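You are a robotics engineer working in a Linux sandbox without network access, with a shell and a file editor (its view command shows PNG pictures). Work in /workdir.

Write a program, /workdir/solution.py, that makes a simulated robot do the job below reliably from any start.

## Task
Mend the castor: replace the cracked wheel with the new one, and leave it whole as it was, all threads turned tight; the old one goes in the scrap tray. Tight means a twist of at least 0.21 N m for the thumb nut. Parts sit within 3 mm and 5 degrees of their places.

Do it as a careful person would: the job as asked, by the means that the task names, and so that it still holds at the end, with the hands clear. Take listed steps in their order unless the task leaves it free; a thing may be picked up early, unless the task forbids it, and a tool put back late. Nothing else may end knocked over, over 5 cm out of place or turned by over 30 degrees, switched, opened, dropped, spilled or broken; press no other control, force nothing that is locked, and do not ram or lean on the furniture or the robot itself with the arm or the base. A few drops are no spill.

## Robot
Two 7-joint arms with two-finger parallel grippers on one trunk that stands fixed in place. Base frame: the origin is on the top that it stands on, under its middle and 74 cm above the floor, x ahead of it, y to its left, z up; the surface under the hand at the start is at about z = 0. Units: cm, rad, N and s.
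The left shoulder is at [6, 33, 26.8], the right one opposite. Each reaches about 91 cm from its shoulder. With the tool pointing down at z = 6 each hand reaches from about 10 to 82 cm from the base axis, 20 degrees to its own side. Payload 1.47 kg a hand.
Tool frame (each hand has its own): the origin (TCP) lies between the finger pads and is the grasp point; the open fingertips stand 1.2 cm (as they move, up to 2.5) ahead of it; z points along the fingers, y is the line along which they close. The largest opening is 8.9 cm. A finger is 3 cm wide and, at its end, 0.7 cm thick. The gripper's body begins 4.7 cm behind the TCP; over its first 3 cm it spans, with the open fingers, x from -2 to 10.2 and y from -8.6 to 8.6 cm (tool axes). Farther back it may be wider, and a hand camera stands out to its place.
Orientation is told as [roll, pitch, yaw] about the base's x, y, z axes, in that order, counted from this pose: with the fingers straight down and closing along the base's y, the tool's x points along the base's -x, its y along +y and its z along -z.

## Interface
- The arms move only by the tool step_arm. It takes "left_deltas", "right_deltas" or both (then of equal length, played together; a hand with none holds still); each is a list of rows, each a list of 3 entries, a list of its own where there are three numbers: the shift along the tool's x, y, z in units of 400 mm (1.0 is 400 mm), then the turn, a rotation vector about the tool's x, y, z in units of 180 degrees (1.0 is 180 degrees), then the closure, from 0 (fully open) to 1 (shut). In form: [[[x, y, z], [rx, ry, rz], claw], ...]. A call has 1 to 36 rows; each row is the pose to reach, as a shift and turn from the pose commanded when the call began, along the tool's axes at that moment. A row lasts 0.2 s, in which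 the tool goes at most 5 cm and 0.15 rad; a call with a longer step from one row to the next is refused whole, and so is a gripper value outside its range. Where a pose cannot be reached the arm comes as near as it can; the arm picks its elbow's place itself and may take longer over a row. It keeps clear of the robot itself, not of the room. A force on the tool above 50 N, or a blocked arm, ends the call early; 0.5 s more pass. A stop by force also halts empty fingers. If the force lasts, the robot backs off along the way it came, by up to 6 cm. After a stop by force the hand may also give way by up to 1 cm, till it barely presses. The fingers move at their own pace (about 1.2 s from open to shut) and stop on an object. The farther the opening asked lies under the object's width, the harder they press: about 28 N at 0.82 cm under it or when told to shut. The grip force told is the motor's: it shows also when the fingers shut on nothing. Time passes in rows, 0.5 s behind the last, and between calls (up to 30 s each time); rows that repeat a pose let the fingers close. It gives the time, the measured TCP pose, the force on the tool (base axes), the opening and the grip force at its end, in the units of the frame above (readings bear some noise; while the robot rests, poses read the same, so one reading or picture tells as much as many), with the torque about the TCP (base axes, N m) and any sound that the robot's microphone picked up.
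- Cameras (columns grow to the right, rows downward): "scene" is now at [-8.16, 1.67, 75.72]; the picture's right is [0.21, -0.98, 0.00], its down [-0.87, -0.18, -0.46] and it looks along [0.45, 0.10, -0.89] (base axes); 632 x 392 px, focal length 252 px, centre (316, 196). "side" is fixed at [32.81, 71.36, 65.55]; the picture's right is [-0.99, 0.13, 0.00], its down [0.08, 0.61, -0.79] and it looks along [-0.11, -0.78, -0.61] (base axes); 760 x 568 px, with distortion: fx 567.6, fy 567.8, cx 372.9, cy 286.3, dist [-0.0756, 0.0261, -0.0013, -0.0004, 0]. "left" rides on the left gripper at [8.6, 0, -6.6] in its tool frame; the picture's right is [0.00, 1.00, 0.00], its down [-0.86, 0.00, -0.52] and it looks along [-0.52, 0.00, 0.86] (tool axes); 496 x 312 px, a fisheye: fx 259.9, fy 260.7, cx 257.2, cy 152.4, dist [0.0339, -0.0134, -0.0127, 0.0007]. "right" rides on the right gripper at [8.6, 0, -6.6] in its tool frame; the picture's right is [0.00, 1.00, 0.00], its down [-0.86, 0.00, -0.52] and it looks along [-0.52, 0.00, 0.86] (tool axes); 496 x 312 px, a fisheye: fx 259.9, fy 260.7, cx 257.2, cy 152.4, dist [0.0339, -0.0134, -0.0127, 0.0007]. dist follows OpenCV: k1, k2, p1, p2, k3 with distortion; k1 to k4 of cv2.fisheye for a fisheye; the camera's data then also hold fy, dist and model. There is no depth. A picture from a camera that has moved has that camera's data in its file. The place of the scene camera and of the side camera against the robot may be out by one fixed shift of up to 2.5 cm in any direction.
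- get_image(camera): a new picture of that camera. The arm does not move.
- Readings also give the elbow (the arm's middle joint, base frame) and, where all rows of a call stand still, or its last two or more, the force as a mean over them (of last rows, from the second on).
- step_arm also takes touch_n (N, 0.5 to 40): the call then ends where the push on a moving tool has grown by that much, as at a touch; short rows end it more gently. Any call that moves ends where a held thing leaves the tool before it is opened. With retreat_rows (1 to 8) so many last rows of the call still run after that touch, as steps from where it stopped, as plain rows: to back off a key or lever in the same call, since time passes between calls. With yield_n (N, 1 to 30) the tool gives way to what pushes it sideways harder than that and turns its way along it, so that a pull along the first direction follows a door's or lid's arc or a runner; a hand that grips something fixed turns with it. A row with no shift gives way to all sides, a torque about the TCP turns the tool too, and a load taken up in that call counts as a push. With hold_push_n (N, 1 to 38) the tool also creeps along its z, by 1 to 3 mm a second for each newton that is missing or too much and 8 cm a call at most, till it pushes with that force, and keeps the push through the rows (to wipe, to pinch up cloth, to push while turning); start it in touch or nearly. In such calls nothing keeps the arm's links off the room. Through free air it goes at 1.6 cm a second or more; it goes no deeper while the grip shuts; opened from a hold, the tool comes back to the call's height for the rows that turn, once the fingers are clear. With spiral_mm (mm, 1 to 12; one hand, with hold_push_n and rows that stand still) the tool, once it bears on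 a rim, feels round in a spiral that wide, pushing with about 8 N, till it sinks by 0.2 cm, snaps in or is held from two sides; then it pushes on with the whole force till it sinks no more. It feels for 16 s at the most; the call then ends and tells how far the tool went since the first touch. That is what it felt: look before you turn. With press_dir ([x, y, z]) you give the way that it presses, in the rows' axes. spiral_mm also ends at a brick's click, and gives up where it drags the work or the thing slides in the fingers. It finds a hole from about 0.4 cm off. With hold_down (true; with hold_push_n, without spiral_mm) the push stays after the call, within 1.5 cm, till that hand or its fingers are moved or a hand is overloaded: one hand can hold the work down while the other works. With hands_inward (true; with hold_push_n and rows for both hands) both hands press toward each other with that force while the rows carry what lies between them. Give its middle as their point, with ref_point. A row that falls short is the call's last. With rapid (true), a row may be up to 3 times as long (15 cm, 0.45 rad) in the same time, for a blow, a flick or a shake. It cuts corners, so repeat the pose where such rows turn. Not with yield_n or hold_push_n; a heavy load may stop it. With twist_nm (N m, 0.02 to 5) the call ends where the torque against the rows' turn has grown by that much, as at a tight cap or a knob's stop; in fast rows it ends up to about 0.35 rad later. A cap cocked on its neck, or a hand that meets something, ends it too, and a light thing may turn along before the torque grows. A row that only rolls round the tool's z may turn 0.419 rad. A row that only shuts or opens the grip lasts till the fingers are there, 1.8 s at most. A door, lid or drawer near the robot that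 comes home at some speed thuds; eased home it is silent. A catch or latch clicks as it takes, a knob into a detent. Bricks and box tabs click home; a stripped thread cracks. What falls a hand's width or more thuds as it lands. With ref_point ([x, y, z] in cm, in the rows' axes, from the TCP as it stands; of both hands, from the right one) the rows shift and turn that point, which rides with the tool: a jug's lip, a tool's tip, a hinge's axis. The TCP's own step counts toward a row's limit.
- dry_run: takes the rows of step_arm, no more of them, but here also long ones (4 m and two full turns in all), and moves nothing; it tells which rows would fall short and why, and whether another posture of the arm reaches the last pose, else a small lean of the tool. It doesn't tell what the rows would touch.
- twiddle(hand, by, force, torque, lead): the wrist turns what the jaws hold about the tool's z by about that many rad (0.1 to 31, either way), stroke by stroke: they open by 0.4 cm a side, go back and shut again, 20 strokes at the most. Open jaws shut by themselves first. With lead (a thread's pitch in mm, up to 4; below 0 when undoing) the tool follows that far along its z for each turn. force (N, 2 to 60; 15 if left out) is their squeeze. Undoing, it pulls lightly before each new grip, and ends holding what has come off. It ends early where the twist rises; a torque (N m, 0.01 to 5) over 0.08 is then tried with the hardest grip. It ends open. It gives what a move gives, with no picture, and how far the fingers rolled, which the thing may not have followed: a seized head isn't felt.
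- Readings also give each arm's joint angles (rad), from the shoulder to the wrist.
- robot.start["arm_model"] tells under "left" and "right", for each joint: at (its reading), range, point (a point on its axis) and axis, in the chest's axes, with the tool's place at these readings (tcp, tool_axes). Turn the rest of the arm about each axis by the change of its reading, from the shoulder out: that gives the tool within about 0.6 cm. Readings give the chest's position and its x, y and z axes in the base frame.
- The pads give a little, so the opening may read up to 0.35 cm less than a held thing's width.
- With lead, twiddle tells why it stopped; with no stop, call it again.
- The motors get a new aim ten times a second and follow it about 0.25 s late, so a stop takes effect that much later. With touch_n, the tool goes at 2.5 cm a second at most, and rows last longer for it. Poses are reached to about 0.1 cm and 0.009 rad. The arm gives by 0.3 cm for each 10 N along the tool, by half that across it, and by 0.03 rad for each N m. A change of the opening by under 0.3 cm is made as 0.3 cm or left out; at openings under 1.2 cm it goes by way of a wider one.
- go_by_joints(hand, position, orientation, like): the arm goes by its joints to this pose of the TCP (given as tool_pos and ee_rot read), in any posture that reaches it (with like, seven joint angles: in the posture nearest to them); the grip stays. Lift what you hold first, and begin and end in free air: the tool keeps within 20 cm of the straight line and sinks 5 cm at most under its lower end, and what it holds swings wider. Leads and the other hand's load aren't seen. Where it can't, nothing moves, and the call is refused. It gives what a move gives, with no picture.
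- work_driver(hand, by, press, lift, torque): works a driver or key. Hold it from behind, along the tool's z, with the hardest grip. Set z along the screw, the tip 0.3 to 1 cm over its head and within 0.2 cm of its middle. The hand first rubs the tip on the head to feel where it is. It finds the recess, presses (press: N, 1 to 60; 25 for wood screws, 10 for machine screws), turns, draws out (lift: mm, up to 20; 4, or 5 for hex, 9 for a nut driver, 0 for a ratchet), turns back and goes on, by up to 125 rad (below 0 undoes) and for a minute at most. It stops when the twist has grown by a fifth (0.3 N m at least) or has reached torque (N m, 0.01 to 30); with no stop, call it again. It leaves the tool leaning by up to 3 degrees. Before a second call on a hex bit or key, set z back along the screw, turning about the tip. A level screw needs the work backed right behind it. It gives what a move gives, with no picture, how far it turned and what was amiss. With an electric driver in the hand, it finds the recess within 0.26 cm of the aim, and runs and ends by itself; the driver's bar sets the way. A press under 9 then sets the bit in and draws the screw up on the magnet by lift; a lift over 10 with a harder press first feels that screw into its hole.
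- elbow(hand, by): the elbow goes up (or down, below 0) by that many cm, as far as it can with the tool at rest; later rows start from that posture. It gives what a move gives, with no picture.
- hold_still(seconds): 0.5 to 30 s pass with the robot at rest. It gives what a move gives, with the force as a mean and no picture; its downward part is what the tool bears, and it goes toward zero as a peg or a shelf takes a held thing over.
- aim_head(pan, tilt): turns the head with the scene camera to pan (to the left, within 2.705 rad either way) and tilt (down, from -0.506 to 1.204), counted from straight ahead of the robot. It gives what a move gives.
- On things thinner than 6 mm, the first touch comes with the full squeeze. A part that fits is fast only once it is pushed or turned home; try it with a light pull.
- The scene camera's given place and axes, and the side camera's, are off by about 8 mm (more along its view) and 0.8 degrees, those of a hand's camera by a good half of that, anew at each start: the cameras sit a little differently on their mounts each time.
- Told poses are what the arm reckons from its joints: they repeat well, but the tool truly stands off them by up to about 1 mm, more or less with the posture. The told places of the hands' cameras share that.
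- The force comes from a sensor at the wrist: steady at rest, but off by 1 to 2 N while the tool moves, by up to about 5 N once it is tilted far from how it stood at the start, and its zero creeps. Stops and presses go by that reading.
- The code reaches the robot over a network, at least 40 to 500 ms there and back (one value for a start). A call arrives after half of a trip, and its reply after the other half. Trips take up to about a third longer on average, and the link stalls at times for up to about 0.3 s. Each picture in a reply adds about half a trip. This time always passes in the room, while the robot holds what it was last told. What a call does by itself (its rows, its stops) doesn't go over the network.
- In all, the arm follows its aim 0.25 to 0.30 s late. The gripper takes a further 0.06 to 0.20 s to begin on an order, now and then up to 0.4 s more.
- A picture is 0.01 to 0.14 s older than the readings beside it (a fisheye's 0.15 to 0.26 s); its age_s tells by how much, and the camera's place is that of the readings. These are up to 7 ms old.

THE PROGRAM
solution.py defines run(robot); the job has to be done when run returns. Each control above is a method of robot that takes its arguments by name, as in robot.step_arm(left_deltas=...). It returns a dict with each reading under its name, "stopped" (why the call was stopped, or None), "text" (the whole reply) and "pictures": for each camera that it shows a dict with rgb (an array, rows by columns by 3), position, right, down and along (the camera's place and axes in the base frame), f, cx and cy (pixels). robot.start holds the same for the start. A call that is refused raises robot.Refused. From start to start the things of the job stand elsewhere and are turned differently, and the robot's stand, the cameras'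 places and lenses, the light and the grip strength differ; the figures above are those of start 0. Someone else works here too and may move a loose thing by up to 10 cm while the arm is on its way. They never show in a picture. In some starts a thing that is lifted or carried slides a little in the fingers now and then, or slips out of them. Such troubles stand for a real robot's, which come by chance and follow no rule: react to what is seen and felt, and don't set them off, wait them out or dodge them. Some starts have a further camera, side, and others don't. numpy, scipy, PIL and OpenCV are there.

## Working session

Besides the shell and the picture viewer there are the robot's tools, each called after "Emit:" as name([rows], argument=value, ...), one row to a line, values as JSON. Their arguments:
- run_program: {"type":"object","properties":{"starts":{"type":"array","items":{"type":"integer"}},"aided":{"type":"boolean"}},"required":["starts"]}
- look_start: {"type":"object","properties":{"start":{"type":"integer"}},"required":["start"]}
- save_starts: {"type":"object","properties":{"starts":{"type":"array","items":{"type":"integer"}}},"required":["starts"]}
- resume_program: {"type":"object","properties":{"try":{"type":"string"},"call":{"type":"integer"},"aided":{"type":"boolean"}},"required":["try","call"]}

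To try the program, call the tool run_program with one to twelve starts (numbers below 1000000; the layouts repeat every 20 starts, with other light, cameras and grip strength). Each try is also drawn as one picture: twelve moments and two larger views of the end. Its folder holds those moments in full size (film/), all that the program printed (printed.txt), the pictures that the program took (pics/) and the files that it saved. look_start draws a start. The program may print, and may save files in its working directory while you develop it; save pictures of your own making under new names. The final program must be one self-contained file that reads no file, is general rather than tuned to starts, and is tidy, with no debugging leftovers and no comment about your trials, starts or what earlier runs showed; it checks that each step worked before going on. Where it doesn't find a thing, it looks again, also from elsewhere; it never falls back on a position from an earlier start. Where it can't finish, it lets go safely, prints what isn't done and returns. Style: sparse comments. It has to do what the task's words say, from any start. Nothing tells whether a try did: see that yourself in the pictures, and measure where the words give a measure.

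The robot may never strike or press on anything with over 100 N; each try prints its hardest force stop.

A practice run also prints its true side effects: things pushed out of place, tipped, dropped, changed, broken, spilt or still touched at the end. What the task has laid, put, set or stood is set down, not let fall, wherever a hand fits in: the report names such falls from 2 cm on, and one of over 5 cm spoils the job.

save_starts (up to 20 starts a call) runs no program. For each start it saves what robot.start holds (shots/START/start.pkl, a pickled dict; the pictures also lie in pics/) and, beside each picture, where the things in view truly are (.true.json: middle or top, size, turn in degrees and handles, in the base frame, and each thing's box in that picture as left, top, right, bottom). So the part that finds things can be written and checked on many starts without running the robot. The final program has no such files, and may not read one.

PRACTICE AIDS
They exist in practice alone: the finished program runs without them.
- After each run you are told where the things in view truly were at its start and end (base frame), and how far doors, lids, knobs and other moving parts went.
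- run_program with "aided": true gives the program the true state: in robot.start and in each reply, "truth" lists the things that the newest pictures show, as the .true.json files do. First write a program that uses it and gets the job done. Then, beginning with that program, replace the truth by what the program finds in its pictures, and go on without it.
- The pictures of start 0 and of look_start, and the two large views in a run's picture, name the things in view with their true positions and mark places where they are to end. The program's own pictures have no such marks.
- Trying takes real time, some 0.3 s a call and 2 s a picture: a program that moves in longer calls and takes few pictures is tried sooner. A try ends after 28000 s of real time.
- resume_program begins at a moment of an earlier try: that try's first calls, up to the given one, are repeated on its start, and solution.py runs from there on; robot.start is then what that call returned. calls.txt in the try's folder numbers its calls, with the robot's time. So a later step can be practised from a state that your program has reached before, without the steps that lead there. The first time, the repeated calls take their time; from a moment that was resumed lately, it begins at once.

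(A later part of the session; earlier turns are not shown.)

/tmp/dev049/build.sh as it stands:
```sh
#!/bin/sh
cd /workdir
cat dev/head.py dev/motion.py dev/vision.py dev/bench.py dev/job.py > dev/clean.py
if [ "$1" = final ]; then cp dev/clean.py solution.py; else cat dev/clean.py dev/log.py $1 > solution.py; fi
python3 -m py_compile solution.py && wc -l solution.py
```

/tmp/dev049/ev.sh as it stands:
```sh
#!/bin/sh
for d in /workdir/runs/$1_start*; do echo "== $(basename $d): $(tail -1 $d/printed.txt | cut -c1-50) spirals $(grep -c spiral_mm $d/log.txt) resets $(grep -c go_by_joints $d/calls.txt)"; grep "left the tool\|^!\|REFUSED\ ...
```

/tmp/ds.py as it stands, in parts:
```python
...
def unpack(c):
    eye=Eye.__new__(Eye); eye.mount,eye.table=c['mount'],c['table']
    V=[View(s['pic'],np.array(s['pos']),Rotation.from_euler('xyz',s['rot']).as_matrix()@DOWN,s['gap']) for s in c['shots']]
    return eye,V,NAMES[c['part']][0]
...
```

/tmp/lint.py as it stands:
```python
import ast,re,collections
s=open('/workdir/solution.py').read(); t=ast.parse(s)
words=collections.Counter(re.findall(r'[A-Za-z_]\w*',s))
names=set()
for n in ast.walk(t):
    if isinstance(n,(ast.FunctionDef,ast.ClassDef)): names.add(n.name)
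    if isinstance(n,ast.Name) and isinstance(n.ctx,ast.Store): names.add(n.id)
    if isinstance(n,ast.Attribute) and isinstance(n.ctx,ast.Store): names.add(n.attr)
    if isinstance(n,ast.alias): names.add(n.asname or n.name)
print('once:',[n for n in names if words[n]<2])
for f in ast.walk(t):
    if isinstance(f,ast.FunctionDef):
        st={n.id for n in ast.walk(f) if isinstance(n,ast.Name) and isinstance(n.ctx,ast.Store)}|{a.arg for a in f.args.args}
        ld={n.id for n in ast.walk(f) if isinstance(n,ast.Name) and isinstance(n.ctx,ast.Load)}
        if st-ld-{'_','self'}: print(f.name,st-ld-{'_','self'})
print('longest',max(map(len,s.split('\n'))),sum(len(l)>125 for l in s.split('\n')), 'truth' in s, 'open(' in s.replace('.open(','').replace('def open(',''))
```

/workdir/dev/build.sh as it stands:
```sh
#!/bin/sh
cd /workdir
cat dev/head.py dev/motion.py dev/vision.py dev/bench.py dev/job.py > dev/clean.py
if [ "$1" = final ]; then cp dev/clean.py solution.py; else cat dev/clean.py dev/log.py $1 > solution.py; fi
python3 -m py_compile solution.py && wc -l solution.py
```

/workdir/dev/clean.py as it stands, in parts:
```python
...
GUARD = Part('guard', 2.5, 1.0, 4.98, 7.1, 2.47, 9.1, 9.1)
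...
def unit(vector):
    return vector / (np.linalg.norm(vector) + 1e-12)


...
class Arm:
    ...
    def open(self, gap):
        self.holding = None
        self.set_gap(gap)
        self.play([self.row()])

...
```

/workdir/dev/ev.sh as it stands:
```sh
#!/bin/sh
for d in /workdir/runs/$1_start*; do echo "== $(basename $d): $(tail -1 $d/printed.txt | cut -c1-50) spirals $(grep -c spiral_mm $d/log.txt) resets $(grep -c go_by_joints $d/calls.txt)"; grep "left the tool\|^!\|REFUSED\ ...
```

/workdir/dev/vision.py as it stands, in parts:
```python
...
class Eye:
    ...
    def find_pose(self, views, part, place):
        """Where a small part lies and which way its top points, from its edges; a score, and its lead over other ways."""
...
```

Emit:
run_program(starts=[279,265,266,267,268,269,270,271,272,273,274,275])

```text
start 279: the program ran to its end; ended at 738 s after 370 calls; force stops 0; side effects: none; picture: runs/055_start279/film.png
truly, at the start (base frame, cm): new wheel middle [28.4, -5.8, 1.8], turned -103.0 degrees; thread guard middle [22.9, 10.1, 9.6], turned -90.0 degrees; thumb nut middle [22.9, 10.1, 10.9], turned -90.0 degrees; axle cap middle [22.9, 10.1, 12.8], turned -90.0 degrees; cracked wheel middle [22.9, 10.1, 7.2], turned -90.0 degrees; castor scrap top [22.9, 40.1, 0.4], turned -90.0 degrees; leaflet middle [49.4, -2.5, 13.3], turned -84.0 degrees; scrap tray middle [22.9, 40.1, 2.0], turned -90.0 degrees
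truly, at the end (base frame, cm): new wheel middle [22.9, 10.1, 7.2], turned -97.0 degrees; thread guard middle [22.8, 10.1, 9.6], turned -93.0 degrees; thumb nut middle [22.9, 10.1, 10.9], turned -8.0 degrees; axle cap middle [22.9, 10.1, 12.8], turned 176.0 degrees; cracked wheel middle [23.2, 40.0, 2.2], turned -82.0 degrees; castor scrap top [22.9, 40.1, 0.4], turned -90.0 degrees; leaflet middle [49.4, -2.5, 13.3], turned -84.0 degrees; scrap tray middle [22.9, 40.1, 2.0], turned -90.0 degrees
Trying again: the guard left the fingers.
The castor is mended.

start 265: the program ran to its end; ended at 907 s after 455 calls; force stops 0; side effects: none; picture: runs/055_start265/film.png
truly, at the start (base frame, cm): new wheel middle [11.9, -14.4, 1.8], turned 117.0 degrees; thread guard middle [27.9, -4.9, 9.6], turned -90.0 degrees; thumb nut middle [27.9, -4.9, 10.9], turned -90.0 degrees; axle cap middle [27.9, -4.9, 12.8], turned -90.0 degrees; cracked wheel middle [27.9, -4.9, 7.2], turned -90.0 degrees; castor scrap top [27.9, 25.1, 0.4], turned -90.0 degrees; leaflet middle [50.2, -23.0, 13.3], turned -92.0 degrees; scrap tray middle [27.9, 25.1, 2.0], turned -90.0 degrees
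truly, at the end (base frame, cm): new wheel middle [28.0, -4.9, 7.2], turned -111.0 degrees; thread guard middle [27.9, -4.9, 9.6], turned 165.0 degrees; thumb nut middle [27.9, -4.9, 10.9], turned -37.0 degrees; axle cap middle [27.9, -4.9, 12.8], turned -176.0 degrees; cracked wheel middle [28.0, 24.7, 2.2], turned -83.0 degrees; castor scrap top [27.9, 25.1, 0.4], turned -90.0 degrees; leaflet middle [50.2, -23.0, 13.3], turned -92.0 degrees; scrap tray middle [27.9, 25.1, 2.0], turned -90.0 degrees
Trying again: the guard left the fingers.
Trying again: the new wheel is not as it was left.
Trying again: the new wheel needs a fresh grip.
The castor is mended.

start 266: the program ran to its end; ended at 617 s after 307 calls; force stops 0; side effects: none; picture: runs/055_start266/film.png
truly, at the start (base frame, cm): new wheel middle [36.8, -16.4, 1.8], turned -138.0 degrees; thread guard middle [32.9, 5.1, 9.6], turned -90.0 degrees; thumb nut middle [32.9, 5.1, 10.9], turned -90.0 degrees; axle cap middle [32.9, 5.1, 12.8], turned -90.0 degrees; cracked wheel middle [32.9, 5.1, 7.2], turned -90.0 degrees; castor scrap top [32.9, 35.1, 0.4], turned -90.0 degrees; scrap tray middle [32.9, 35.1, 2.0], turned -90.0 degrees; leaflet middle [63.3, -12.1, 13.3], turned -90.0 degrees
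truly, at the end (base frame, cm): new wheel middle [32.8, 5.1, 7.2], turned -125.0 degrees; thread guard middle [32.9, 5.1, 9.6], turned -147.0 degrees; thumb nut middle [32.9, 5.1, 10.9], turned -56.0 degrees; axle cap middle [32.9, 5.1, 12.8], turned -66.0 degrees; cracked wheel middle [33.3, 34.7, 2.2], turned -85.0 degrees; castor scrap top [32.9, 35.1, 0.4], turned -90.0 degrees; leaflet middle [63.3, -12.1, 13.3], turned -90.0 degrees; scrap tray middle [32.9, 35.1, 2.0], turned -90.0 degrees
The castor is mended.

start 267: the program ran to its end; ended at 664 s after 345 calls; force stops 0; side effects: none; picture: runs/055_start267/film.png
truly, at the start (base frame, cm): new wheel middle [16.1, -6.6, 1.8], turned 82.0 degrees; thread guard middle [27.9, 5.1, 9.6], turned -90.0 degrees; thumb nut middle [27.9, 5.1, 10.9], turned -90.0 degrees; axle cap middle [27.9, 5.1, 12.8], turned -90.0 degrees; cracked wheel middle [27.9, 5.1, 7.2], turned -90.0 degrees; castor scrap top [27.9, 35.1, 0.4], turned -90.0 degrees; leaflet middle [51.1, -5.3, 13.3], turned -90.0 degrees; scrap tray middle [27.9, 35.1, 2.0], turned -90.0 degrees
truly, at the end (base frame, cm): new wheel middle [27.9, 5.1, 7.2], turned -53.0 degrees; thread guard middle [27.9, 5.1, 9.6], turned -118.0 degrees; thumb nut middle [27.9, 5.1, 10.9], turned 169.0 degrees; axle cap middle [27.9, 5.1, 12.8], turned -145.0 degrees; cracked wheel middle [28.1, 34.8, 2.2], turned -56.0 degrees; castor scrap top [28.0, 35.1, 0.4], turned -90.0 degrees; leaflet middle [51.1, -5.3, 13.3], turned -90.0 degrees; scrap tray middle [28.0, 35.1, 2.0], turned -90.0 degrees
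Trying again: the new wheel needs a fresh grip.
The castor is mended.

start 268: the program ran to its end; ended at 764 s after 394 calls; force stops 0; side effects: none; picture: runs/055_start268/film.png
truly, at the start (base frame, cm): new wheel middle [30.5, -24.9, 1.8], turned 114.0 degrees; thread guard middle [32.9, -4.9, 9.6], turned -90.0 degrees; thumb nut middle [32.9, -4.9, 10.9], turned -90.0 degrees; axle cap middle [32.9, -4.9, 12.8], turned -90.0 degrees; cracked wheel middle [32.9, -4.9, 7.2], turned -90.0 degrees; castor scrap top [32.9, 25.1, 0.4], turned -90.0 degrees; scrap tray middle [32.9, 25.1, 2.0], turned -90.0 degrees; leaflet middle [58.7, -6.4, 13.3], turned -88.0 degrees
truly, at the end (base frame, cm): new wheel middle [32.9, -4.9, 7.2], turned 123.0 degrees; thread guard middle [33.0, -4.9, 9.6], turned -132.0 degrees; thumb nut middle [32.9, -4.9, 10.9], turned -93.0 degrees; axle cap middle [32.9, -4.9, 12.8], turned -77.0 degrees; cracked wheel middle [33.2, 24.8, 2.2], turned -86.0 degrees; castor scrap top [32.9, 25.1, 0.4], turned -90.0 degrees; leaflet middle [58.7, -6.4, 13.3], turned -88.0 degrees; scrap tray middle [32.9, 25.1, 2.0], turned -90.0 degrees
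Trying again: the guard is not as it was left.
The castor is mended.

start 269: the program ran to its end; ended at 581 s after 328 calls; force stops 0; side effects: none; picture: runs/055_start269/film.png
truly, at the start (base frame, cm): new wheel middle [29.8, -26.0, 1.8], turned 66.0 degrees; thread guard middle [32.9, -4.9, 9.6], turned -90.0 degrees; thumb nut middle [32.9, -4.9, 10.9], turned -90.0 degrees; axle cap middle [32.9, -4.9, 12.8], turned -90.0 degrees; cracked wheel middle [32.9, -4.9, 7.2], turned -90.0 degrees; castor scrap top [32.9, 25.1, 0.4], turned -90.0 degrees; scrap tray middle [32.9, 25.1, 2.0], turned -90.0 degrees; leaflet middle [59.3, -23.3, 13.3], turned -101.0 degrees
truly, at the end (base frame, cm): new wheel middle [33.0, -4.9, 7.2], turned 78.0 degrees; thread guard middle [32.9, -4.9, 9.6], turned -146.0 degrees; thumb nut middle [32.9, -4.9, 10.9], turned -50.0 degrees; axle cap middle [32.9, -4.9, 12.8], turned -123.0 degrees; cracked wheel middle [32.8, 24.9, 2.2], turned -86.0 degrees; castor scrap top [32.9, 25.1, 0.4], turned -90.0 degrees; leaflet middle [59.3, -23.3, 13.3], turned -101.0 degrees; scrap tray middle [32.9, 25.1, 2.0], turned -90.0 degrees
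The castor is mended.

start 270: the program ran to its end; ended at 786 s after 446 calls; force stops 0; side effects: none; picture: runs/055_start270/film.png
truly, at the start (base frame, cm): new wheel middle [32.4, -10.3, 1.8], turned 144.0 degrees; thread guard middle [27.9, 5.1, 9.6], turned -90.0 degrees; thumb nut middle [27.9, 5.1, 10.9], turned -90.0 degrees; axle cap middle [27.9, 5.1, 12.8], turned -90.0 degrees; cracked wheel middle [27.9, 5.1, 7.2], turned -90.0 degrees; castor scrap top [27.9, 35.1, 0.4], turned -90.0 degrees; leaflet middle [53.2, -7.7, 13.3], turned -86.0 degrees; scrap tray middle [27.9, 35.1, 2.0], turned -90.0 degrees
truly, at the end (base frame, cm): new wheel middle [27.9, 5.0, 7.2], turned 91.0 degrees; thread guard middle [27.9, 5.1, 9.6], turned 147.0 degrees; thumb nut middle [27.9, 5.1, 10.9], turned -116.0 degrees; axle cap middle [27.9, 5.1, 12.8], turned -135.0 degrees; cracked wheel middle [28.4, 34.9, 2.2], turned -67.0 degrees; castor scrap top [27.9, 35.1, 0.4], turned -90.0 degrees; leaflet middle [53.8, -7.7, 13.3], turned -87.0 degrees; scrap tray middle [27.9, 35.1, 2.0], turned -90.0 degrees
Trying again: the new wheel left the fingers.
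Trying again: the new wheel left the fingers.
Trying again: the new wheel left the fingers.
The castor is mended.

start 271: the program ran to its end; ended at 870 s after 451 calls; force stops 0; side effects: none; picture: runs/055_start271/film.png
truly, at the start (base frame, cm): new wheel middle [21.4, -26.7, 1.8], turned 51.0 degrees; thread guard middle [27.9, -9.9, 9.6], turned -90.0 degrees; thumb nut middle [27.9, -9.9, 10.9], turned -90.0 degrees; axle cap middle [27.9, -9.9, 12.8], turned -90.0 degrees; cracked wheel middle [27.9, -9.9, 7.2], turned -90.0 degrees; castor scrap top [27.9, 20.1, 0.4], turned -90.0 degrees; scrap tray middle [27.9, 20.1, 2.0], turned -90.0 degrees; leaflet middle [55.5, -27.0, 13.3], turned -91.0 degrees
truly, at the end (base frame, cm): new wheel middle [27.9, -9.8, 7.2], turned -29.0 degrees; thread guard middle [27.9, -9.9, 9.6], turned -142.0 degrees; thumb nut middle [27.9, -9.9, 10.9], turned -73.0 degrees; axle cap middle [27.9, -9.9, 12.8], turned -123.0 degrees; cracked wheel middle [28.1, 19.9, 2.2], turned -69.0 degrees; castor scrap top [27.9, 20.1, 0.4], turned -90.0 degrees; leaflet middle [55.5, -27.0, 13.3], turned -91.0 degrees; scrap tray middle [27.9, 20.1, 2.0], turned -90.0 degrees
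Trying again: the new wheel left the fingers.
Trying again: the new wheel is not as it was left.
Trying again: the new wheel needs a fresh grip.
The castor is mended.

start 272: the program ran to its end; ended at 617 s after 325 calls; force stops 0; side effects: none; picture: runs/055_start272/film.png
truly, at the start (base frame, cm): new wheel middle [28.1, -27.6, 1.8], turned 8.0 degrees; thread guard middle [22.9, -4.9, 9.6], turned -90.0 degrees; thumb nut middle [22.9, -4.9, 10.9], turned -90.0 degrees; axle cap middle [22.9, -4.9, 12.8], turned -90.0 degrees; cracked wheel middle [22.9, -4.9, 7.2], turned -90.0 degrees; castor scrap top [22.9, 25.1, 0.4], turned -90.0 degrees; leaflet middle [52.2, -21.2, 13.3], turned -94.0 degrees
truly, at the end (base frame, cm): new wheel middle [22.9, -4.9, 7.2], turned 46.0 degrees; thread guard middle [22.9, -4.9, 9.6], turned -123.0 degrees; thumb nut middle [22.9, -4.9, 10.9], turned -4.0 degrees; axle cap middle [22.9, -4.9, 12.8], turned -92.0 degrees; cracked wheel middle [22.8, 24.8, 2.2], turned -95.0 degrees; castor scrap top [22.9, 25.1, 0.4], turned -90.0 degrees; leaflet middle [52.2, -21.2, 13.3], turned -94.0 degrees; scrap tray middle [22.9, 25.1, 2.0], turned -90.0 degrees
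The castor is mended.

start 273: the program ran to its end; ended at 954 s after 578 calls; force stops 0; side effects: none; picture: runs/055_start273/film.png
truly, at the start (base frame, cm): new wheel middle [37.4, -20.1, 1.8], turned -107.0 degrees; thread guard middle [32.9, -4.9, 9.6], turned -90.0 degrees; thumb nut middle [32.9, -4.9, 10.9], turned -90.0 degrees; axle cap middle [32.9, -4.9, 12.8], turned -90.0 degrees; cracked wheel middle [32.9, -4.9, 7.2], turned -90.0 degrees; castor scrap top [32.9, 25.1, 0.4], turned -90.0 degrees; leaflet middle [60.9, -20.4, 13.3], turned -88.0 degrees; scrap tray middle [32.9, 25.1, 2.0], turned -90.0 degrees
truly, at the end (base frame, cm): new wheel middle [32.9, -4.9, 7.2], turned -103.0 degrees; thread guard middle [32.9, -4.9, 9.6], turned -124.0 degrees; thumb nut middle [32.9, -4.9, 10.9], turned 83.0 degrees; axle cap middle [32.9, -4.9, 12.8], turned -103.0 degrees; cracked wheel middle [32.7, 24.8, 2.2], turned -88.0 degrees; castor scrap top [32.9, 25.1, 0.4], turned -90.0 degrees; leaflet middle [60.9, -20.4, 13.3], turned -88.0 degrees; scrap tray middle [32.9, 25.1, 2.0], turned -90.0 degrees
Trying again: the nut left the fingers.
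Trying again: the nut left the fingers.
Trying again: the nut left the fingers.
Trying again: the cap is not as it was left.
The castor is mended.

start 274: the program ran to its end; ended at 654 s after 327 calls; force stops 0; side effects: none; picture: runs/055_start274/film.png
truly, at the start (base frame, cm): new wheel middle [13.1, -17.5, 1.8], turned 173.0 degrees; thread guard middle [32.9, 5.1, 9.6], turned -90.0 degrees; thumb nut middle [32.9, 5.1, 10.9], turned -90.0 degrees; axle cap middle [32.9, 5.1, 12.8], turned -90.0 degrees; cracked wheel middle [32.9, 5.1, 7.2], turned -90.0 degrees; castor scrap top [32.9, 35.1, 0.4], turned -90.0 degrees; leaflet middle [53.8, -0.2, 13.3], turned -91.0 degrees; scrap tray middle [32.9, 35.1, 2.0], turned -90.0 degrees
truly, at the end (base frame, cm): new wheel middle [32.9, 5.0, 7.2], turned 73.0 degrees; thread guard middle [33.0, 5.1, 9.6], turned -134.0 degrees; thumb nut middle [32.9, 5.1, 10.9], turned -124.0 degrees; axle cap middle [32.9, 5.1, 12.8], turned -134.0 degrees; cracked wheel middle [33.2, 35.1, 2.2], turned -84.0 degrees; castor scrap top [32.9, 35.1, 0.4], turned -90.0 degrees; leaflet middle [53.8, -0.2, 13.3], turned -91.0 degrees; scrap tray middle [32.9, 35.1, 2.0], turned -90.0 degrees
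Trying again: the new wheel needs a fresh grip.
The castor is mended.

start 275: the program ran to its end; ended at 744 s after 394 calls; force stops 0; side effects: none; picture: runs/055_start275/film.png
truly, at the start (base frame, cm): new wheel middle [20.7, -32.1, 1.8], turned 143.0 degrees; thread guard middle [27.9, 0.1, 9.6], turned -90.0 degrees; thumb nut middle [27.9, 0.1, 10.9], turned -90.0 degrees; axle cap middle [27.9, 0.1, 12.8], turned -90.0 degrees; cracked wheel middle [27.9, 0.1, 7.2], turned -90.0 degrees; castor scrap top [27.9, 30.1, 0.4], turned -90.0 degrees; leaflet middle [55.7, -6.0, 13.3], turned -88.0 degrees; scrap tray middle [27.9, 30.1, 2.0], turned -90.0 degrees
truly, at the end (base frame, cm): new wheel middle [27.9, 0.2, 7.2], turned -160.0 degrees; thread guard middle [28.0, 0.1, 9.6], turned -158.0 degrees; thumb nut middle [27.9, 0.1, 10.9], turned -54.0 degrees; axle cap middle [27.9, 0.1, 12.8], turned -79.0 degrees; cracked wheel middle [28.1, 29.9, 2.2], turned -64.0 degrees; castor scrap top [27.9, 30.1, 0.4], turned -90.0 degrees; leaflet middle [55.7, -6.0, 13.3], turned -88.0 degrees; scrap tray middle [27.9, 30.1, 2.0], turned -90.0 degrees
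Trying again: the new wheel is not as it was left.
Trying again: the new wheel needs a fresh grip.
Trying again: the new wheel left the fingers.
The castor is mended.
```

```bash
cd /workdir; dev/ev.sh 055 190; grep -l "leant\|hardest" runs/055_*/log.txt; grep -h "= inspect" runs/055_*/log.txt
```

```text
== 055_start265: The castor is mended. spirals 0 resets 4
  [134] t=285 n=28 p=[53.43, 37.87, 3.95] gap=2.31  : the held thing left the tool 
!!!! pick Astray('the new wheel is not as it was left')
!!! take Astray('the new wheel is not as it was left')
== 055_start266: The castor is mended. spirals 1 resets 4
== 055_start267: The castor is mended. spirals 1 resets 5
== 055_start268: The castor is mended. spirals 2 resets 4
!!!! pick Astray('the guard is not as it was left')
!!! take Astray('the guard is not as it was left')
== 055_start269: The castor is mended. spirals 0 resets 4
== 055_start270: The castor is mended. spirals 1 resets 5
  [174] t=315 n=10 p=[27.86, 5.05, 19.22] gap=0.0  : the held thing left the tool 
  [208] t=366 n=9 p=[40.94, -1.87, 19.69] gap=0.0  : the held thing left the tool 
  [245] t=424 n=7 p=[51.96, 26.07, 11.99] gap=0.0  : the held thing left the tool 
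== 055_start271: The castor is mended. spirals 6 resets 4
  [176] t=324 n=16 p=[32.38, -22.47, 6.95] gap=0.0  : the held thing left the tool 
!!!! pick Astray('the new wheel is not as it was left')
!!! take Astray('the new wheel is not as it was left')
== 055_start272: The castor is mended. spirals 0 resets 4
== 055_start273: The castor is mended. spirals 2 resets 4
  [213] t=406 n=17 p=[46.59, 17.67, 7.81] gap=0.0  : the held thing left the tool 
  [284] t=503 n=21 p=[52.08, 28.95, 5.19] gap=0.0  : the held thing left the tool 
  [353] t=598 n=21 p=[52.13, 29.02, 4.18] gap=0.0  : the held thing left the tool 
!!!! pick Astray('the cap is not as it was left')
!!! take Astray('the cap is not as it was left')
== 055_start274: The castor is mended. spirals 1 resets 4
== 055_start275: The castor is mended. spirals 1 resets 4
!!!! pick Astray('the new wheel is not as it was left')
!!! take Astray('the new wheel is not as it was left')
  [203] t=376 n=15 p=[34.95, -8.93, 8.26] gap=0.0  : the held thing left the tool 
== 055_start279: The castor is mended. spirals 3 resets 4
  [138] t=276 n=16 p=[28.0, -19.12, 3.51] gap=2.27 {'touch_n': 2.5} : the held thing left the tool 
====== inspect -> ([48.69 29.62],[0. 0. 1.],True)
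====== inspect -> ([52.57 43.69],[0. 0. 1.],True)
====== inspect -> ([50.12 17.21],[-0.97  0.26  0.  ],True)
======= inspect -> ([52.04 28.93],[-0.87  0.5   0.  ],True)
====== inspect -> ([53.11 28.5 ],[-0.87  0.5   0.  ],True)
======= inspect -> ([52.1  29.04],[-0.87  0.5   0.  ],True)
====== inspect -> ([50.81 27.45],[0. 0. 1.],True)
====== inspect -> ([52.61 15.02],[0. 0. 1.],True)
====== inspect -> ([ 26.62 -18.2 ],[0. 0. 1.],True)
```

```bash
cd /workdir; cat > /tmp/ds9.py <<'E'
import sys,time; argv=sys.argv; sys.argv=argv[:1]
exec(open('/tmp/ds4.py').read())
import inspect as I
t=time.time(); bad=0; dmax=[]
for k,c in enumerate(C):
    eye,V,part=unpack(c); p,ax,fit,lead=eye.find_pose(V,part,c['seen'])
    if c['axis'] is None: print(k,'none',fit); continue
    tt=unit(np.array(c['axis'],float)); d=ax@tt; d=abs(d) if part is GUARD else d
    dmax.append(np.linalg.norm(p-c['old'][0]))
    if d<0.9 or fit<2.2 or dmax[-1]>0.3: print(k,c['run'],c['part'],ax,tt,round(fit,2),round(lead,2),round(dmax[-1],2))
print((time.time()-t)/len(C), np.percentile(dmax,[50,90,99]))
E
head -5 dev/drops.py; python3 /tmp/ds9.py
```

```text
exec(open('/workdir/dev/off.py').read()); exec(open('/workdir/dev/job.py').read())
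import os
def cases(runs='019'):
    for d in sorted(glob.glob(f'/workdir/runs/{runs}_start*')):
        if not os.path.exists(d+'/drops.pkl'): continue
117 031_start17 cap [-0. -0. -1.] [0. 0. 1.] 4.24 0.05 0.0
118 none 1.0927699790336192
125 none 0.6815344947390258
146 none 0.32517628371715546
174 039_start69 nut [0. 0. 1.] [-0. -0. -1.] 4.63 0.28 0.0
180 039_start75 nut [0. 0. 1.] [-0. -0. -1.] 5.12 0.32 0.0
213 054_start279 cap [0. 0. 1.] [0. 0. 1.] 6.63 1.87 0.34
215 054_start279 cap [0. 0. 1.] [0. 0. 1.] 6.73 2.6 0.3
218 054_start279 cap [0. 0. 1.] [0. 0. 1.] 6.61 2.33 1.02
220 054_start279 cap [-0.71  0.71  0.  ] [-0.97  0.26  0.  ] 4.7 1.61 0.13
222 054_start279 cap [0. 0. 1.] [0. 0. 1.] 6.8 2.72 0.31
226 054_start279 cap [0. 0. 1.] [0. 0. 1.] 6.67 2.43 0.32
227 054_start279 cap [0. 0. 1.] [0. 0. 1.] 6.83 2.49 0.32
229 054_start279 cap [0. 0. 1.] [0. 0. 1.] 6.79 2.41 0.31
0.5710323620668222 [0.   0.08 0.32]
```

```bash
cd /workdir; cat /tmp/story.sh; sed -n '/\[168\]/,/\[262\]/p' runs/055_start270/log.txt | grep -v "dry" | sed -e 's/ j7=.* ez=[^ ]*//' -e 's/ Mz=[^ ]*//' | cut -c1-210
```

```text
#!/bin/sh
grep -n -o "^! injected.*\|heard: thud.*\|left the tool.*\|^#* level.*\|^#* turn_part.*\|^=* confirm.*\|^=* grab.*\|^=* inspect.*\|^!!!!* .*Trouble.*\|^!!!!* .*Astray('the.*\|passed its limit.*\|^=* find_tray -> (.*" /workdir/runs/$1/log.txt | sed -e 's/; the commanded pose[^T]*/ /' -e 's/[=#]\+ //' | cut -c1-${2:-120}
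  [168] t=305 n=1 p=[32.27, -10.48, 4.83] r=[-0.005, 0.0, 2.311] F=[1.2, 0.7, 0.7] gap=3.31  
===== grasp -> True
  [169] t=306 n=1 p=[32.25, -10.49, 4.82] r=[-0.005, 0.0, 2.311] F=[0.2, 0.0, 0.2] gap=5.56  
  [170] t=309 n=12 p=[32.3, -10.45, 5.25] r=[0.002, 0.002, 0.735] F=[0.2, -0.7, -0.2] gap=5.56  
##### grasp new wheel [ 32.28 -10.45   4.85   0.74   0.  ]
  [171] t=310 n=1 p=[32.29, -10.46, 4.91] r=[0.002, 0.002, 0.747] F=[0.2, -0.5, 0.0] gap=5.56 {'touch_n': 7} 
  [172] t=312 n=1 p=[32.27, -10.44, 4.86] r=[0.002, 0.002, 0.747] F=[0.0, -0.6, 0.5] gap=3.31  
===== grasp -> True
### slide_on new wheel
  [174] t=315 n=10 p=[27.86, 5.05, 19.22] r=[-0.005, -0.003, 0.663] F=[0.6, -0.1, 0.2] gap=0.0  stopped in row 10 (left hand): the held thing left the tool; the commanded pose is now the measured one
!!! slide_on Astray('the new wheel left the fingers')
### let_go 5.60
  [175] t=317 n=1 p=[27.87, 5.03, 19.23] r=[-0.004, -0.003, 0.663] F=[0.6, -0.3, 0.1] gap=5.63  
### take new wheel
#### retrieve new wheel
##### locate new wheel ()
###### views_round [27.86  5.05] 22
  [177] t=319 n=8 p=[27.82, 5.09, 21.95] r=[0.0, -0.004, -0.124] F=[0.2, -0.1, 0.0] gap=8.84  
  [178] pic 13 
  [180] t=323 n=14 p=[27.88, 5.0, 22.04] r=[0.002, 0.002, 1.443] F=[0.0, -0.1, 0.2] gap=8.84  
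  [181] pic 14 
  [183] t=326 n=14 p=[27.83, 5.09, 22.05] r=[0.0, -0.002, 3.025] F=[0.3, 0.1, 0.2] gap=8.84  
  [184] pic 15 
  [186] t=330 n=14 p=[27.84, 5.06, 21.93] r=[0.002, -0.002, -1.688] F=[0.1, 0.0, 0.4] gap=8.84  
  [187] pic 16 
====== views_round -> (view,view,view,view)
###### sweep (view,view,view,view) new wheel [27.86  5.05] 32 0.25 (0.00,2.20,7.50,10.10,5.40) () red_look
====== sweep -> ([42.79 -2.08],2.20,1.28)
###### confirm new wheel [42.79 -2.08] 2.20 ()
####### views_round [42.79 -2.08] 19.20
  [189] t=334 n=10 p=[42.89, -2.12, 30.25] r=[-0.001, 0.0, -1.541] F=[0.1, -0.2, 0.2] gap=8.84  
  [190] pic 17 
  [192] t=338 n=14 p=[42.69, -2.09, 30.23] r=[-0.002, 0.002, -3.117] F=[0.3, -0.2, 0.5] gap=8.84  
  [193] pic 18 
  [195] t=341 n=14 p=[42.83, -2.1, 30.23] r=[0.002, 0.0, 1.59] F=[-0.1, -0.4, 0.2] gap=8.84  
  [196] pic 19 
  [198] t=345 n=14 p=[42.78, -2.03, 30.21] r=[0.0, -0.003, 0.025] F=[0.2, -0.2, 0.5] gap=8.84  
  [199] pic 20 
======= views_round -> (view,view,view,view)
====== confirm -> ([43.06 -1.73],3.23,[-0.79 -0.07  0.61])
===== locate -> ([43.06 -1.73],3.23,[-0.79 -0.07  0.61])
##### recover_wheel new wheel [43.06 -1.73] 3.23 [-0.79 -0.07  0.61]
###### grab new wheel [43.06 -1.73] 3.23 [-0.79 -0.07  0.61]
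####### grips new wheel [43.06 -1.73] 3.23 [-0.79 -0.07  0.61]
======= grips -> ([41.   -1.8   7.73  0.03  0.  ])
####### approach new wheel [41.   -1.8   7.73  0.03  0.  ] 4
  [201] t=348 n=3 p=[41.0, -1.8, 30.22] r=[0.002, 0.007, 0.026] F=[0.3, 0.2, 0.2] gap=5.63  
  [202] t=355 n=19 p=[41.11, -1.82, 13.3] r=[0.001, -0.005, 0.035] F=[0.4, 0.0, 0.5] gap=5.63 {'touch_n': 5} 
======= approach -> True
  [203] t=360 n=19 p=[40.99, -1.82, 7.7] r=[-0.002, 0.004, 0.035] F=[0.1, -0.1, 0.5] gap=5.63 {'touch_n': 4} 
  [204] t=362 n=1 p=[40.97, -1.82, 7.69] r=[-0.002, 0.003, 0.033] F=[0.1, -0.3, 0.6] gap=3.44  
  [205] t=364 n=7 p=[40.95, -1.8, 10.2] r=[-0.002, 0.005, 0.035] F=[0.3, 0.2, -1.4] gap=3.44 {'touch_n': 10} 
====== grab -> True
###### level new wheel 0.91
####### tilting_place new wheel [40.95 -1.8 ] 0.91
======= tilting_place -> [52. 26.]
  [208] t=366 n=9 p=[40.94, -1.87, 19.69] r=[-0.003, 0.004, 0.033] F=[0.4, -0.5, 0.1] gap=0.0  stopped in row 4 (left hand): the held thing left the tool; the commanded pose is now the measured one
!!!!!! level Astray('the new wheel left the fingers')
!!!!! recover_wheel Astray('the new wheel left the fingers')
!!!! retrieve Astray('the new wheel left the fingers')
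!!! take Astray('the new wheel left the fingers')
### let_go 5.60
  [209] t=367 n=1 p=[40.95, -1.87, 19.69] r=[-0.002, 0.003, 0.035] F=[0.2, -0.4, 0.3] gap=5.6  
### take new wheel
#### retrieve new wheel
##### locate new wheel ()
###### views_round [40.94 -1.87] 22
  [211] t=369 n=6 p=[40.88, -1.85, 30.27] r=[-0.002, 0.004, -0.005] F=[0.2, -0.5, 0.2] gap=8.87  
  [212] pic 21 
  [214] t=373 n=14 p=[40.9, -1.94, 30.18] r=[-0.002, 0.002, 1.567] F=[0.4, -0.1, 0.2] gap=8.87  
  [215] pic 22 
  [217] t=377 n=14 p=[41.0, -1.78, 30.22] r=[0.0, 0.0, -3.134] F=[0.3, -0.2, 0.4] gap=8.87  
  [218] pic 23 
  [220] t=381 n=14 p=[40.96, -1.92, 30.22] r=[0.005, 0.007, -1.569] F=[0.4, 0.0, 0.0] gap=8.87  
  [221] pic 24 
====== views_round -> (view,view,view,view)
###### sweep (view,view,view,view) new wheel [40.94 -1.87] 32 0.25 (0.00,2.20,7.50,10.10,5.40) () red_look
====== sweep -> ([42.85 -1.95],2.20,1.21)
###### confirm new wheel [42.85 -1.95] 2.20 ()
####### views_round [42.85 -1.95] 19.20
  [223] t=383 n=3 p=[42.78, -1.91, 30.23] r=[-0.004, -0.007, -1.539] F=[0.2, 0.1, 0.3] gap=8.87  
  [224] pic 25 
  [226] t=387 n=14 p=[42.91, -1.94, 30.21] r=[-0.005, 0.0, -3.11] F=[0.0, -0.3, 0.0] gap=8.87  
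  [227] pic 26 
  [229] t=390 n=14 p=[42.81, -1.97, 30.19] r=[-0.005, 0.003, 1.595] F=[0.1, -0.4, 0.1] gap=8.87  
  [230] pic 27 
  [232] t=394 n=14 p=[42.89, -1.96, 30.32] r=[0.002, 0.0, 0.024] F=[-0.1, -0.1, 0.1] gap=8.87  
  [233] pic 28 
======= views_round -> (view,view,view,view)
====== confirm -> ([43.33 -1.74],3.15,[-0.76 -0.04  0.65])
===== locate -> ([43.33 -1.74],3.15,[-0.76 -0.04  0.65])
##### recover_wheel new wheel [43.33 -1.74] 3.15 [-0.76 -0.04  0.65]
###### grab new wheel [43.33 -1.74] 3.15 [-0.76 -0.04  0.65]
####### grips new wheel [43.33 -1.74] 3.15 [-0.76 -0.04  0.65]
======= grips -> ([41.33 -1.81  7.72  0.04  0.  ])
####### approach new wheel [41.33 -1.81  7.72  0.04  0.  ] 4
  [235] t=397 n=3 p=[41.34, -1.8, 30.15] r=[-0.002, 0.009, 0.031] F=[0.0, 0.0, 0.2] gap=5.6  
  [236] t=405 n=19 p=[41.36, -1.78, 13.24] r=[-0.005, -0.006, 0.04] F=[-0.3, 0.0, 0.3] gap=5.6 {'touch_n': 5} 
======= approach -> True
  [237] t=409 n=19 p=[41.32, -1.82, 7.73] r=[0.004, 0.0, 0.031] F=[0.0, 0.0, 0.5] gap=5.6 {'touch_n': 4} 
  [238] t=411 n=1 p=[41.33, -1.82, 7.75] r=[0.004, 0.0, 0.031] F=[-0.2, -0.3, 0.7] gap=3.37  
  [239] t=413 n=7 p=[41.36, -1.81, 10.22] r=[0.005, 0.002, 0.031] F=[-0.1, -0.1, -1.5] gap=3.37 {'touch_n': 10} 
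====== grab -> True
###### level new wheel 0.87
####### tilting_place new wheel [41.36 -1.81] 0.87
======= tilting_place -> [52. 26.]
  [242] t=416 n=9 p=[41.28, -1.7, 36.45] r=[-0.003, -0.002, 0.032] F=[-0.3, -0.5, -1.5] gap=3.31  
  [244] t=423 n=31 p=[51.98, 25.93, 12.15] r=[0.0, 0.0, 2.99] F=[-0.4, -0.5, 0.6] gap=2.81  
  [245] t=424 n=7 p=[51.96, 26.07, 11.99] r=[0.0, 0.01, 2.991] F=[0.4, -0.6, -0.4] gap=0.0  stopped in row 1 (left hand): the held thing left the tool; the commanded pose is now the measured one
!!!!!! level Astray('the new wheel left the fingers')
!!!!! recover_wheel Astray('the new wheel left the fingers')
!!!! retrieve Astray('the new wheel left the fingers')
!!! take Astray('the new wheel left the fingers')
### let_go 5.60
  [246] t=426 n=1 p=[51.95, 26.05, 11.98] r=[0.0, 0.01, 2.991] F=[0.0, -0.4, 0.0] gap=5.56  
### take new wheel
#### retrieve new wheel
##### locate new wheel ()
###### views_round [51.96 26.07] 22
  [248] t=430 n=21 p=[51.99, 26.06, 22.0] r=[-0.002, -0.005, 0.635] F=[-0.2, -0.2, 0.2] gap=8.87  
  [249] pic 29 
  [251] t=434 n=14 p=[51.88, 26.1, 21.96] r=[0.009, 0.0, 2.196] F=[-0.3, -0.5, 0.3] gap=8.87  
  [252] pic 30 
  [254] t=438 n=14 p=[52.05, 26.02, 22.0] r=[-0.004, 0.004, -2.5] F=[0.0, -0.6, 0.3] gap=8.87  
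  [255] pic 31 
  [257] t=442 n=14 p=[51.97, 26.15, 22.05] r=[-0.004, 0.0, -0.928] F=[-0.3, -0.3, 0.5] gap=8.87  
  [258] pic 32 
====== views_round -> (view,view,view,view)
###### sweep (view,view,view,view) new wheel [51.96 26.07] 32 0.25 (0.00,2.20,7.50,10.10,5.40) () red_look
====== sweep -> ([44.53 27.37],0.00,1.28)
###### confirm new wheel [44.53 27.37] 0.00 ()
####### views_round [44.53 27.37] 17.00
  [260] t=445 n=6 p=[44.51, 27.27, 16.95] r=[0.005, -0.002, -0.93] F=[-0.1, -0.3, 0.2] gap=8.87  
  [261] pic 33 
```

View /workdir/runs/055_start270/film.png

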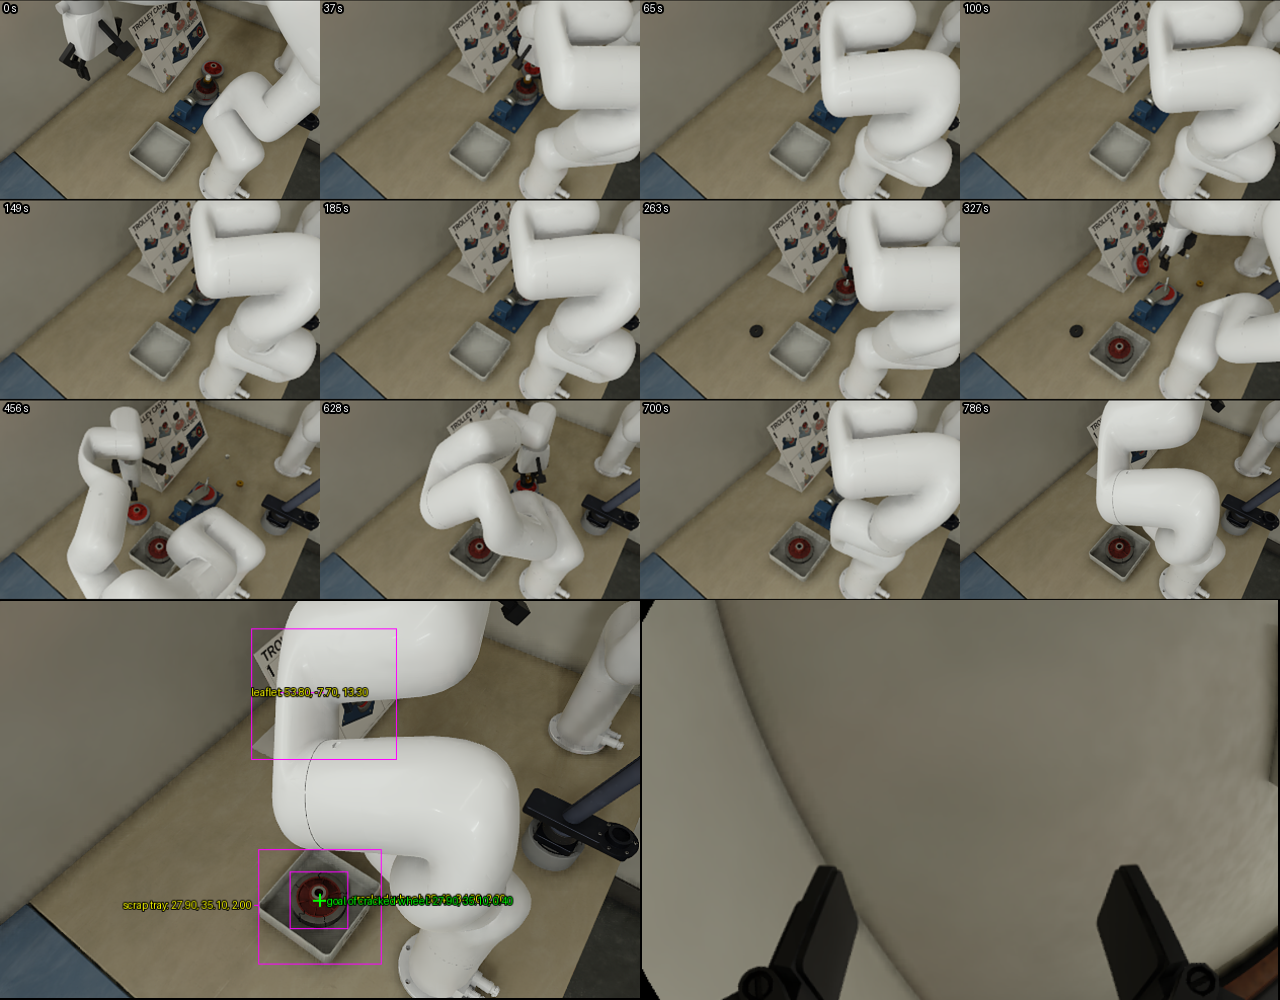

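```bash
cd /workdir; dev/build.sh final; python3 /tmp/lint.py; grep -n "NOTE\|pickle\|truth\|print(" solution.py; cp solution.py /tmp/final056.py
```

```text
1403 solution.py
once: ['run']
find_pose {'score'}
longest 131 11 False False
1244:                print(f'Trying again: the {part.name} needs a fresh grip.')
1246:                print(f'Trying again: {trouble}.')
1397:        print('The castor is mended.')
1399:        print(f'Stopped: {trouble}. Not done: {"; ".join(name for name, _ in steps)}.')
1403:        print(f'The hand may not be clear: {trouble}.')
```

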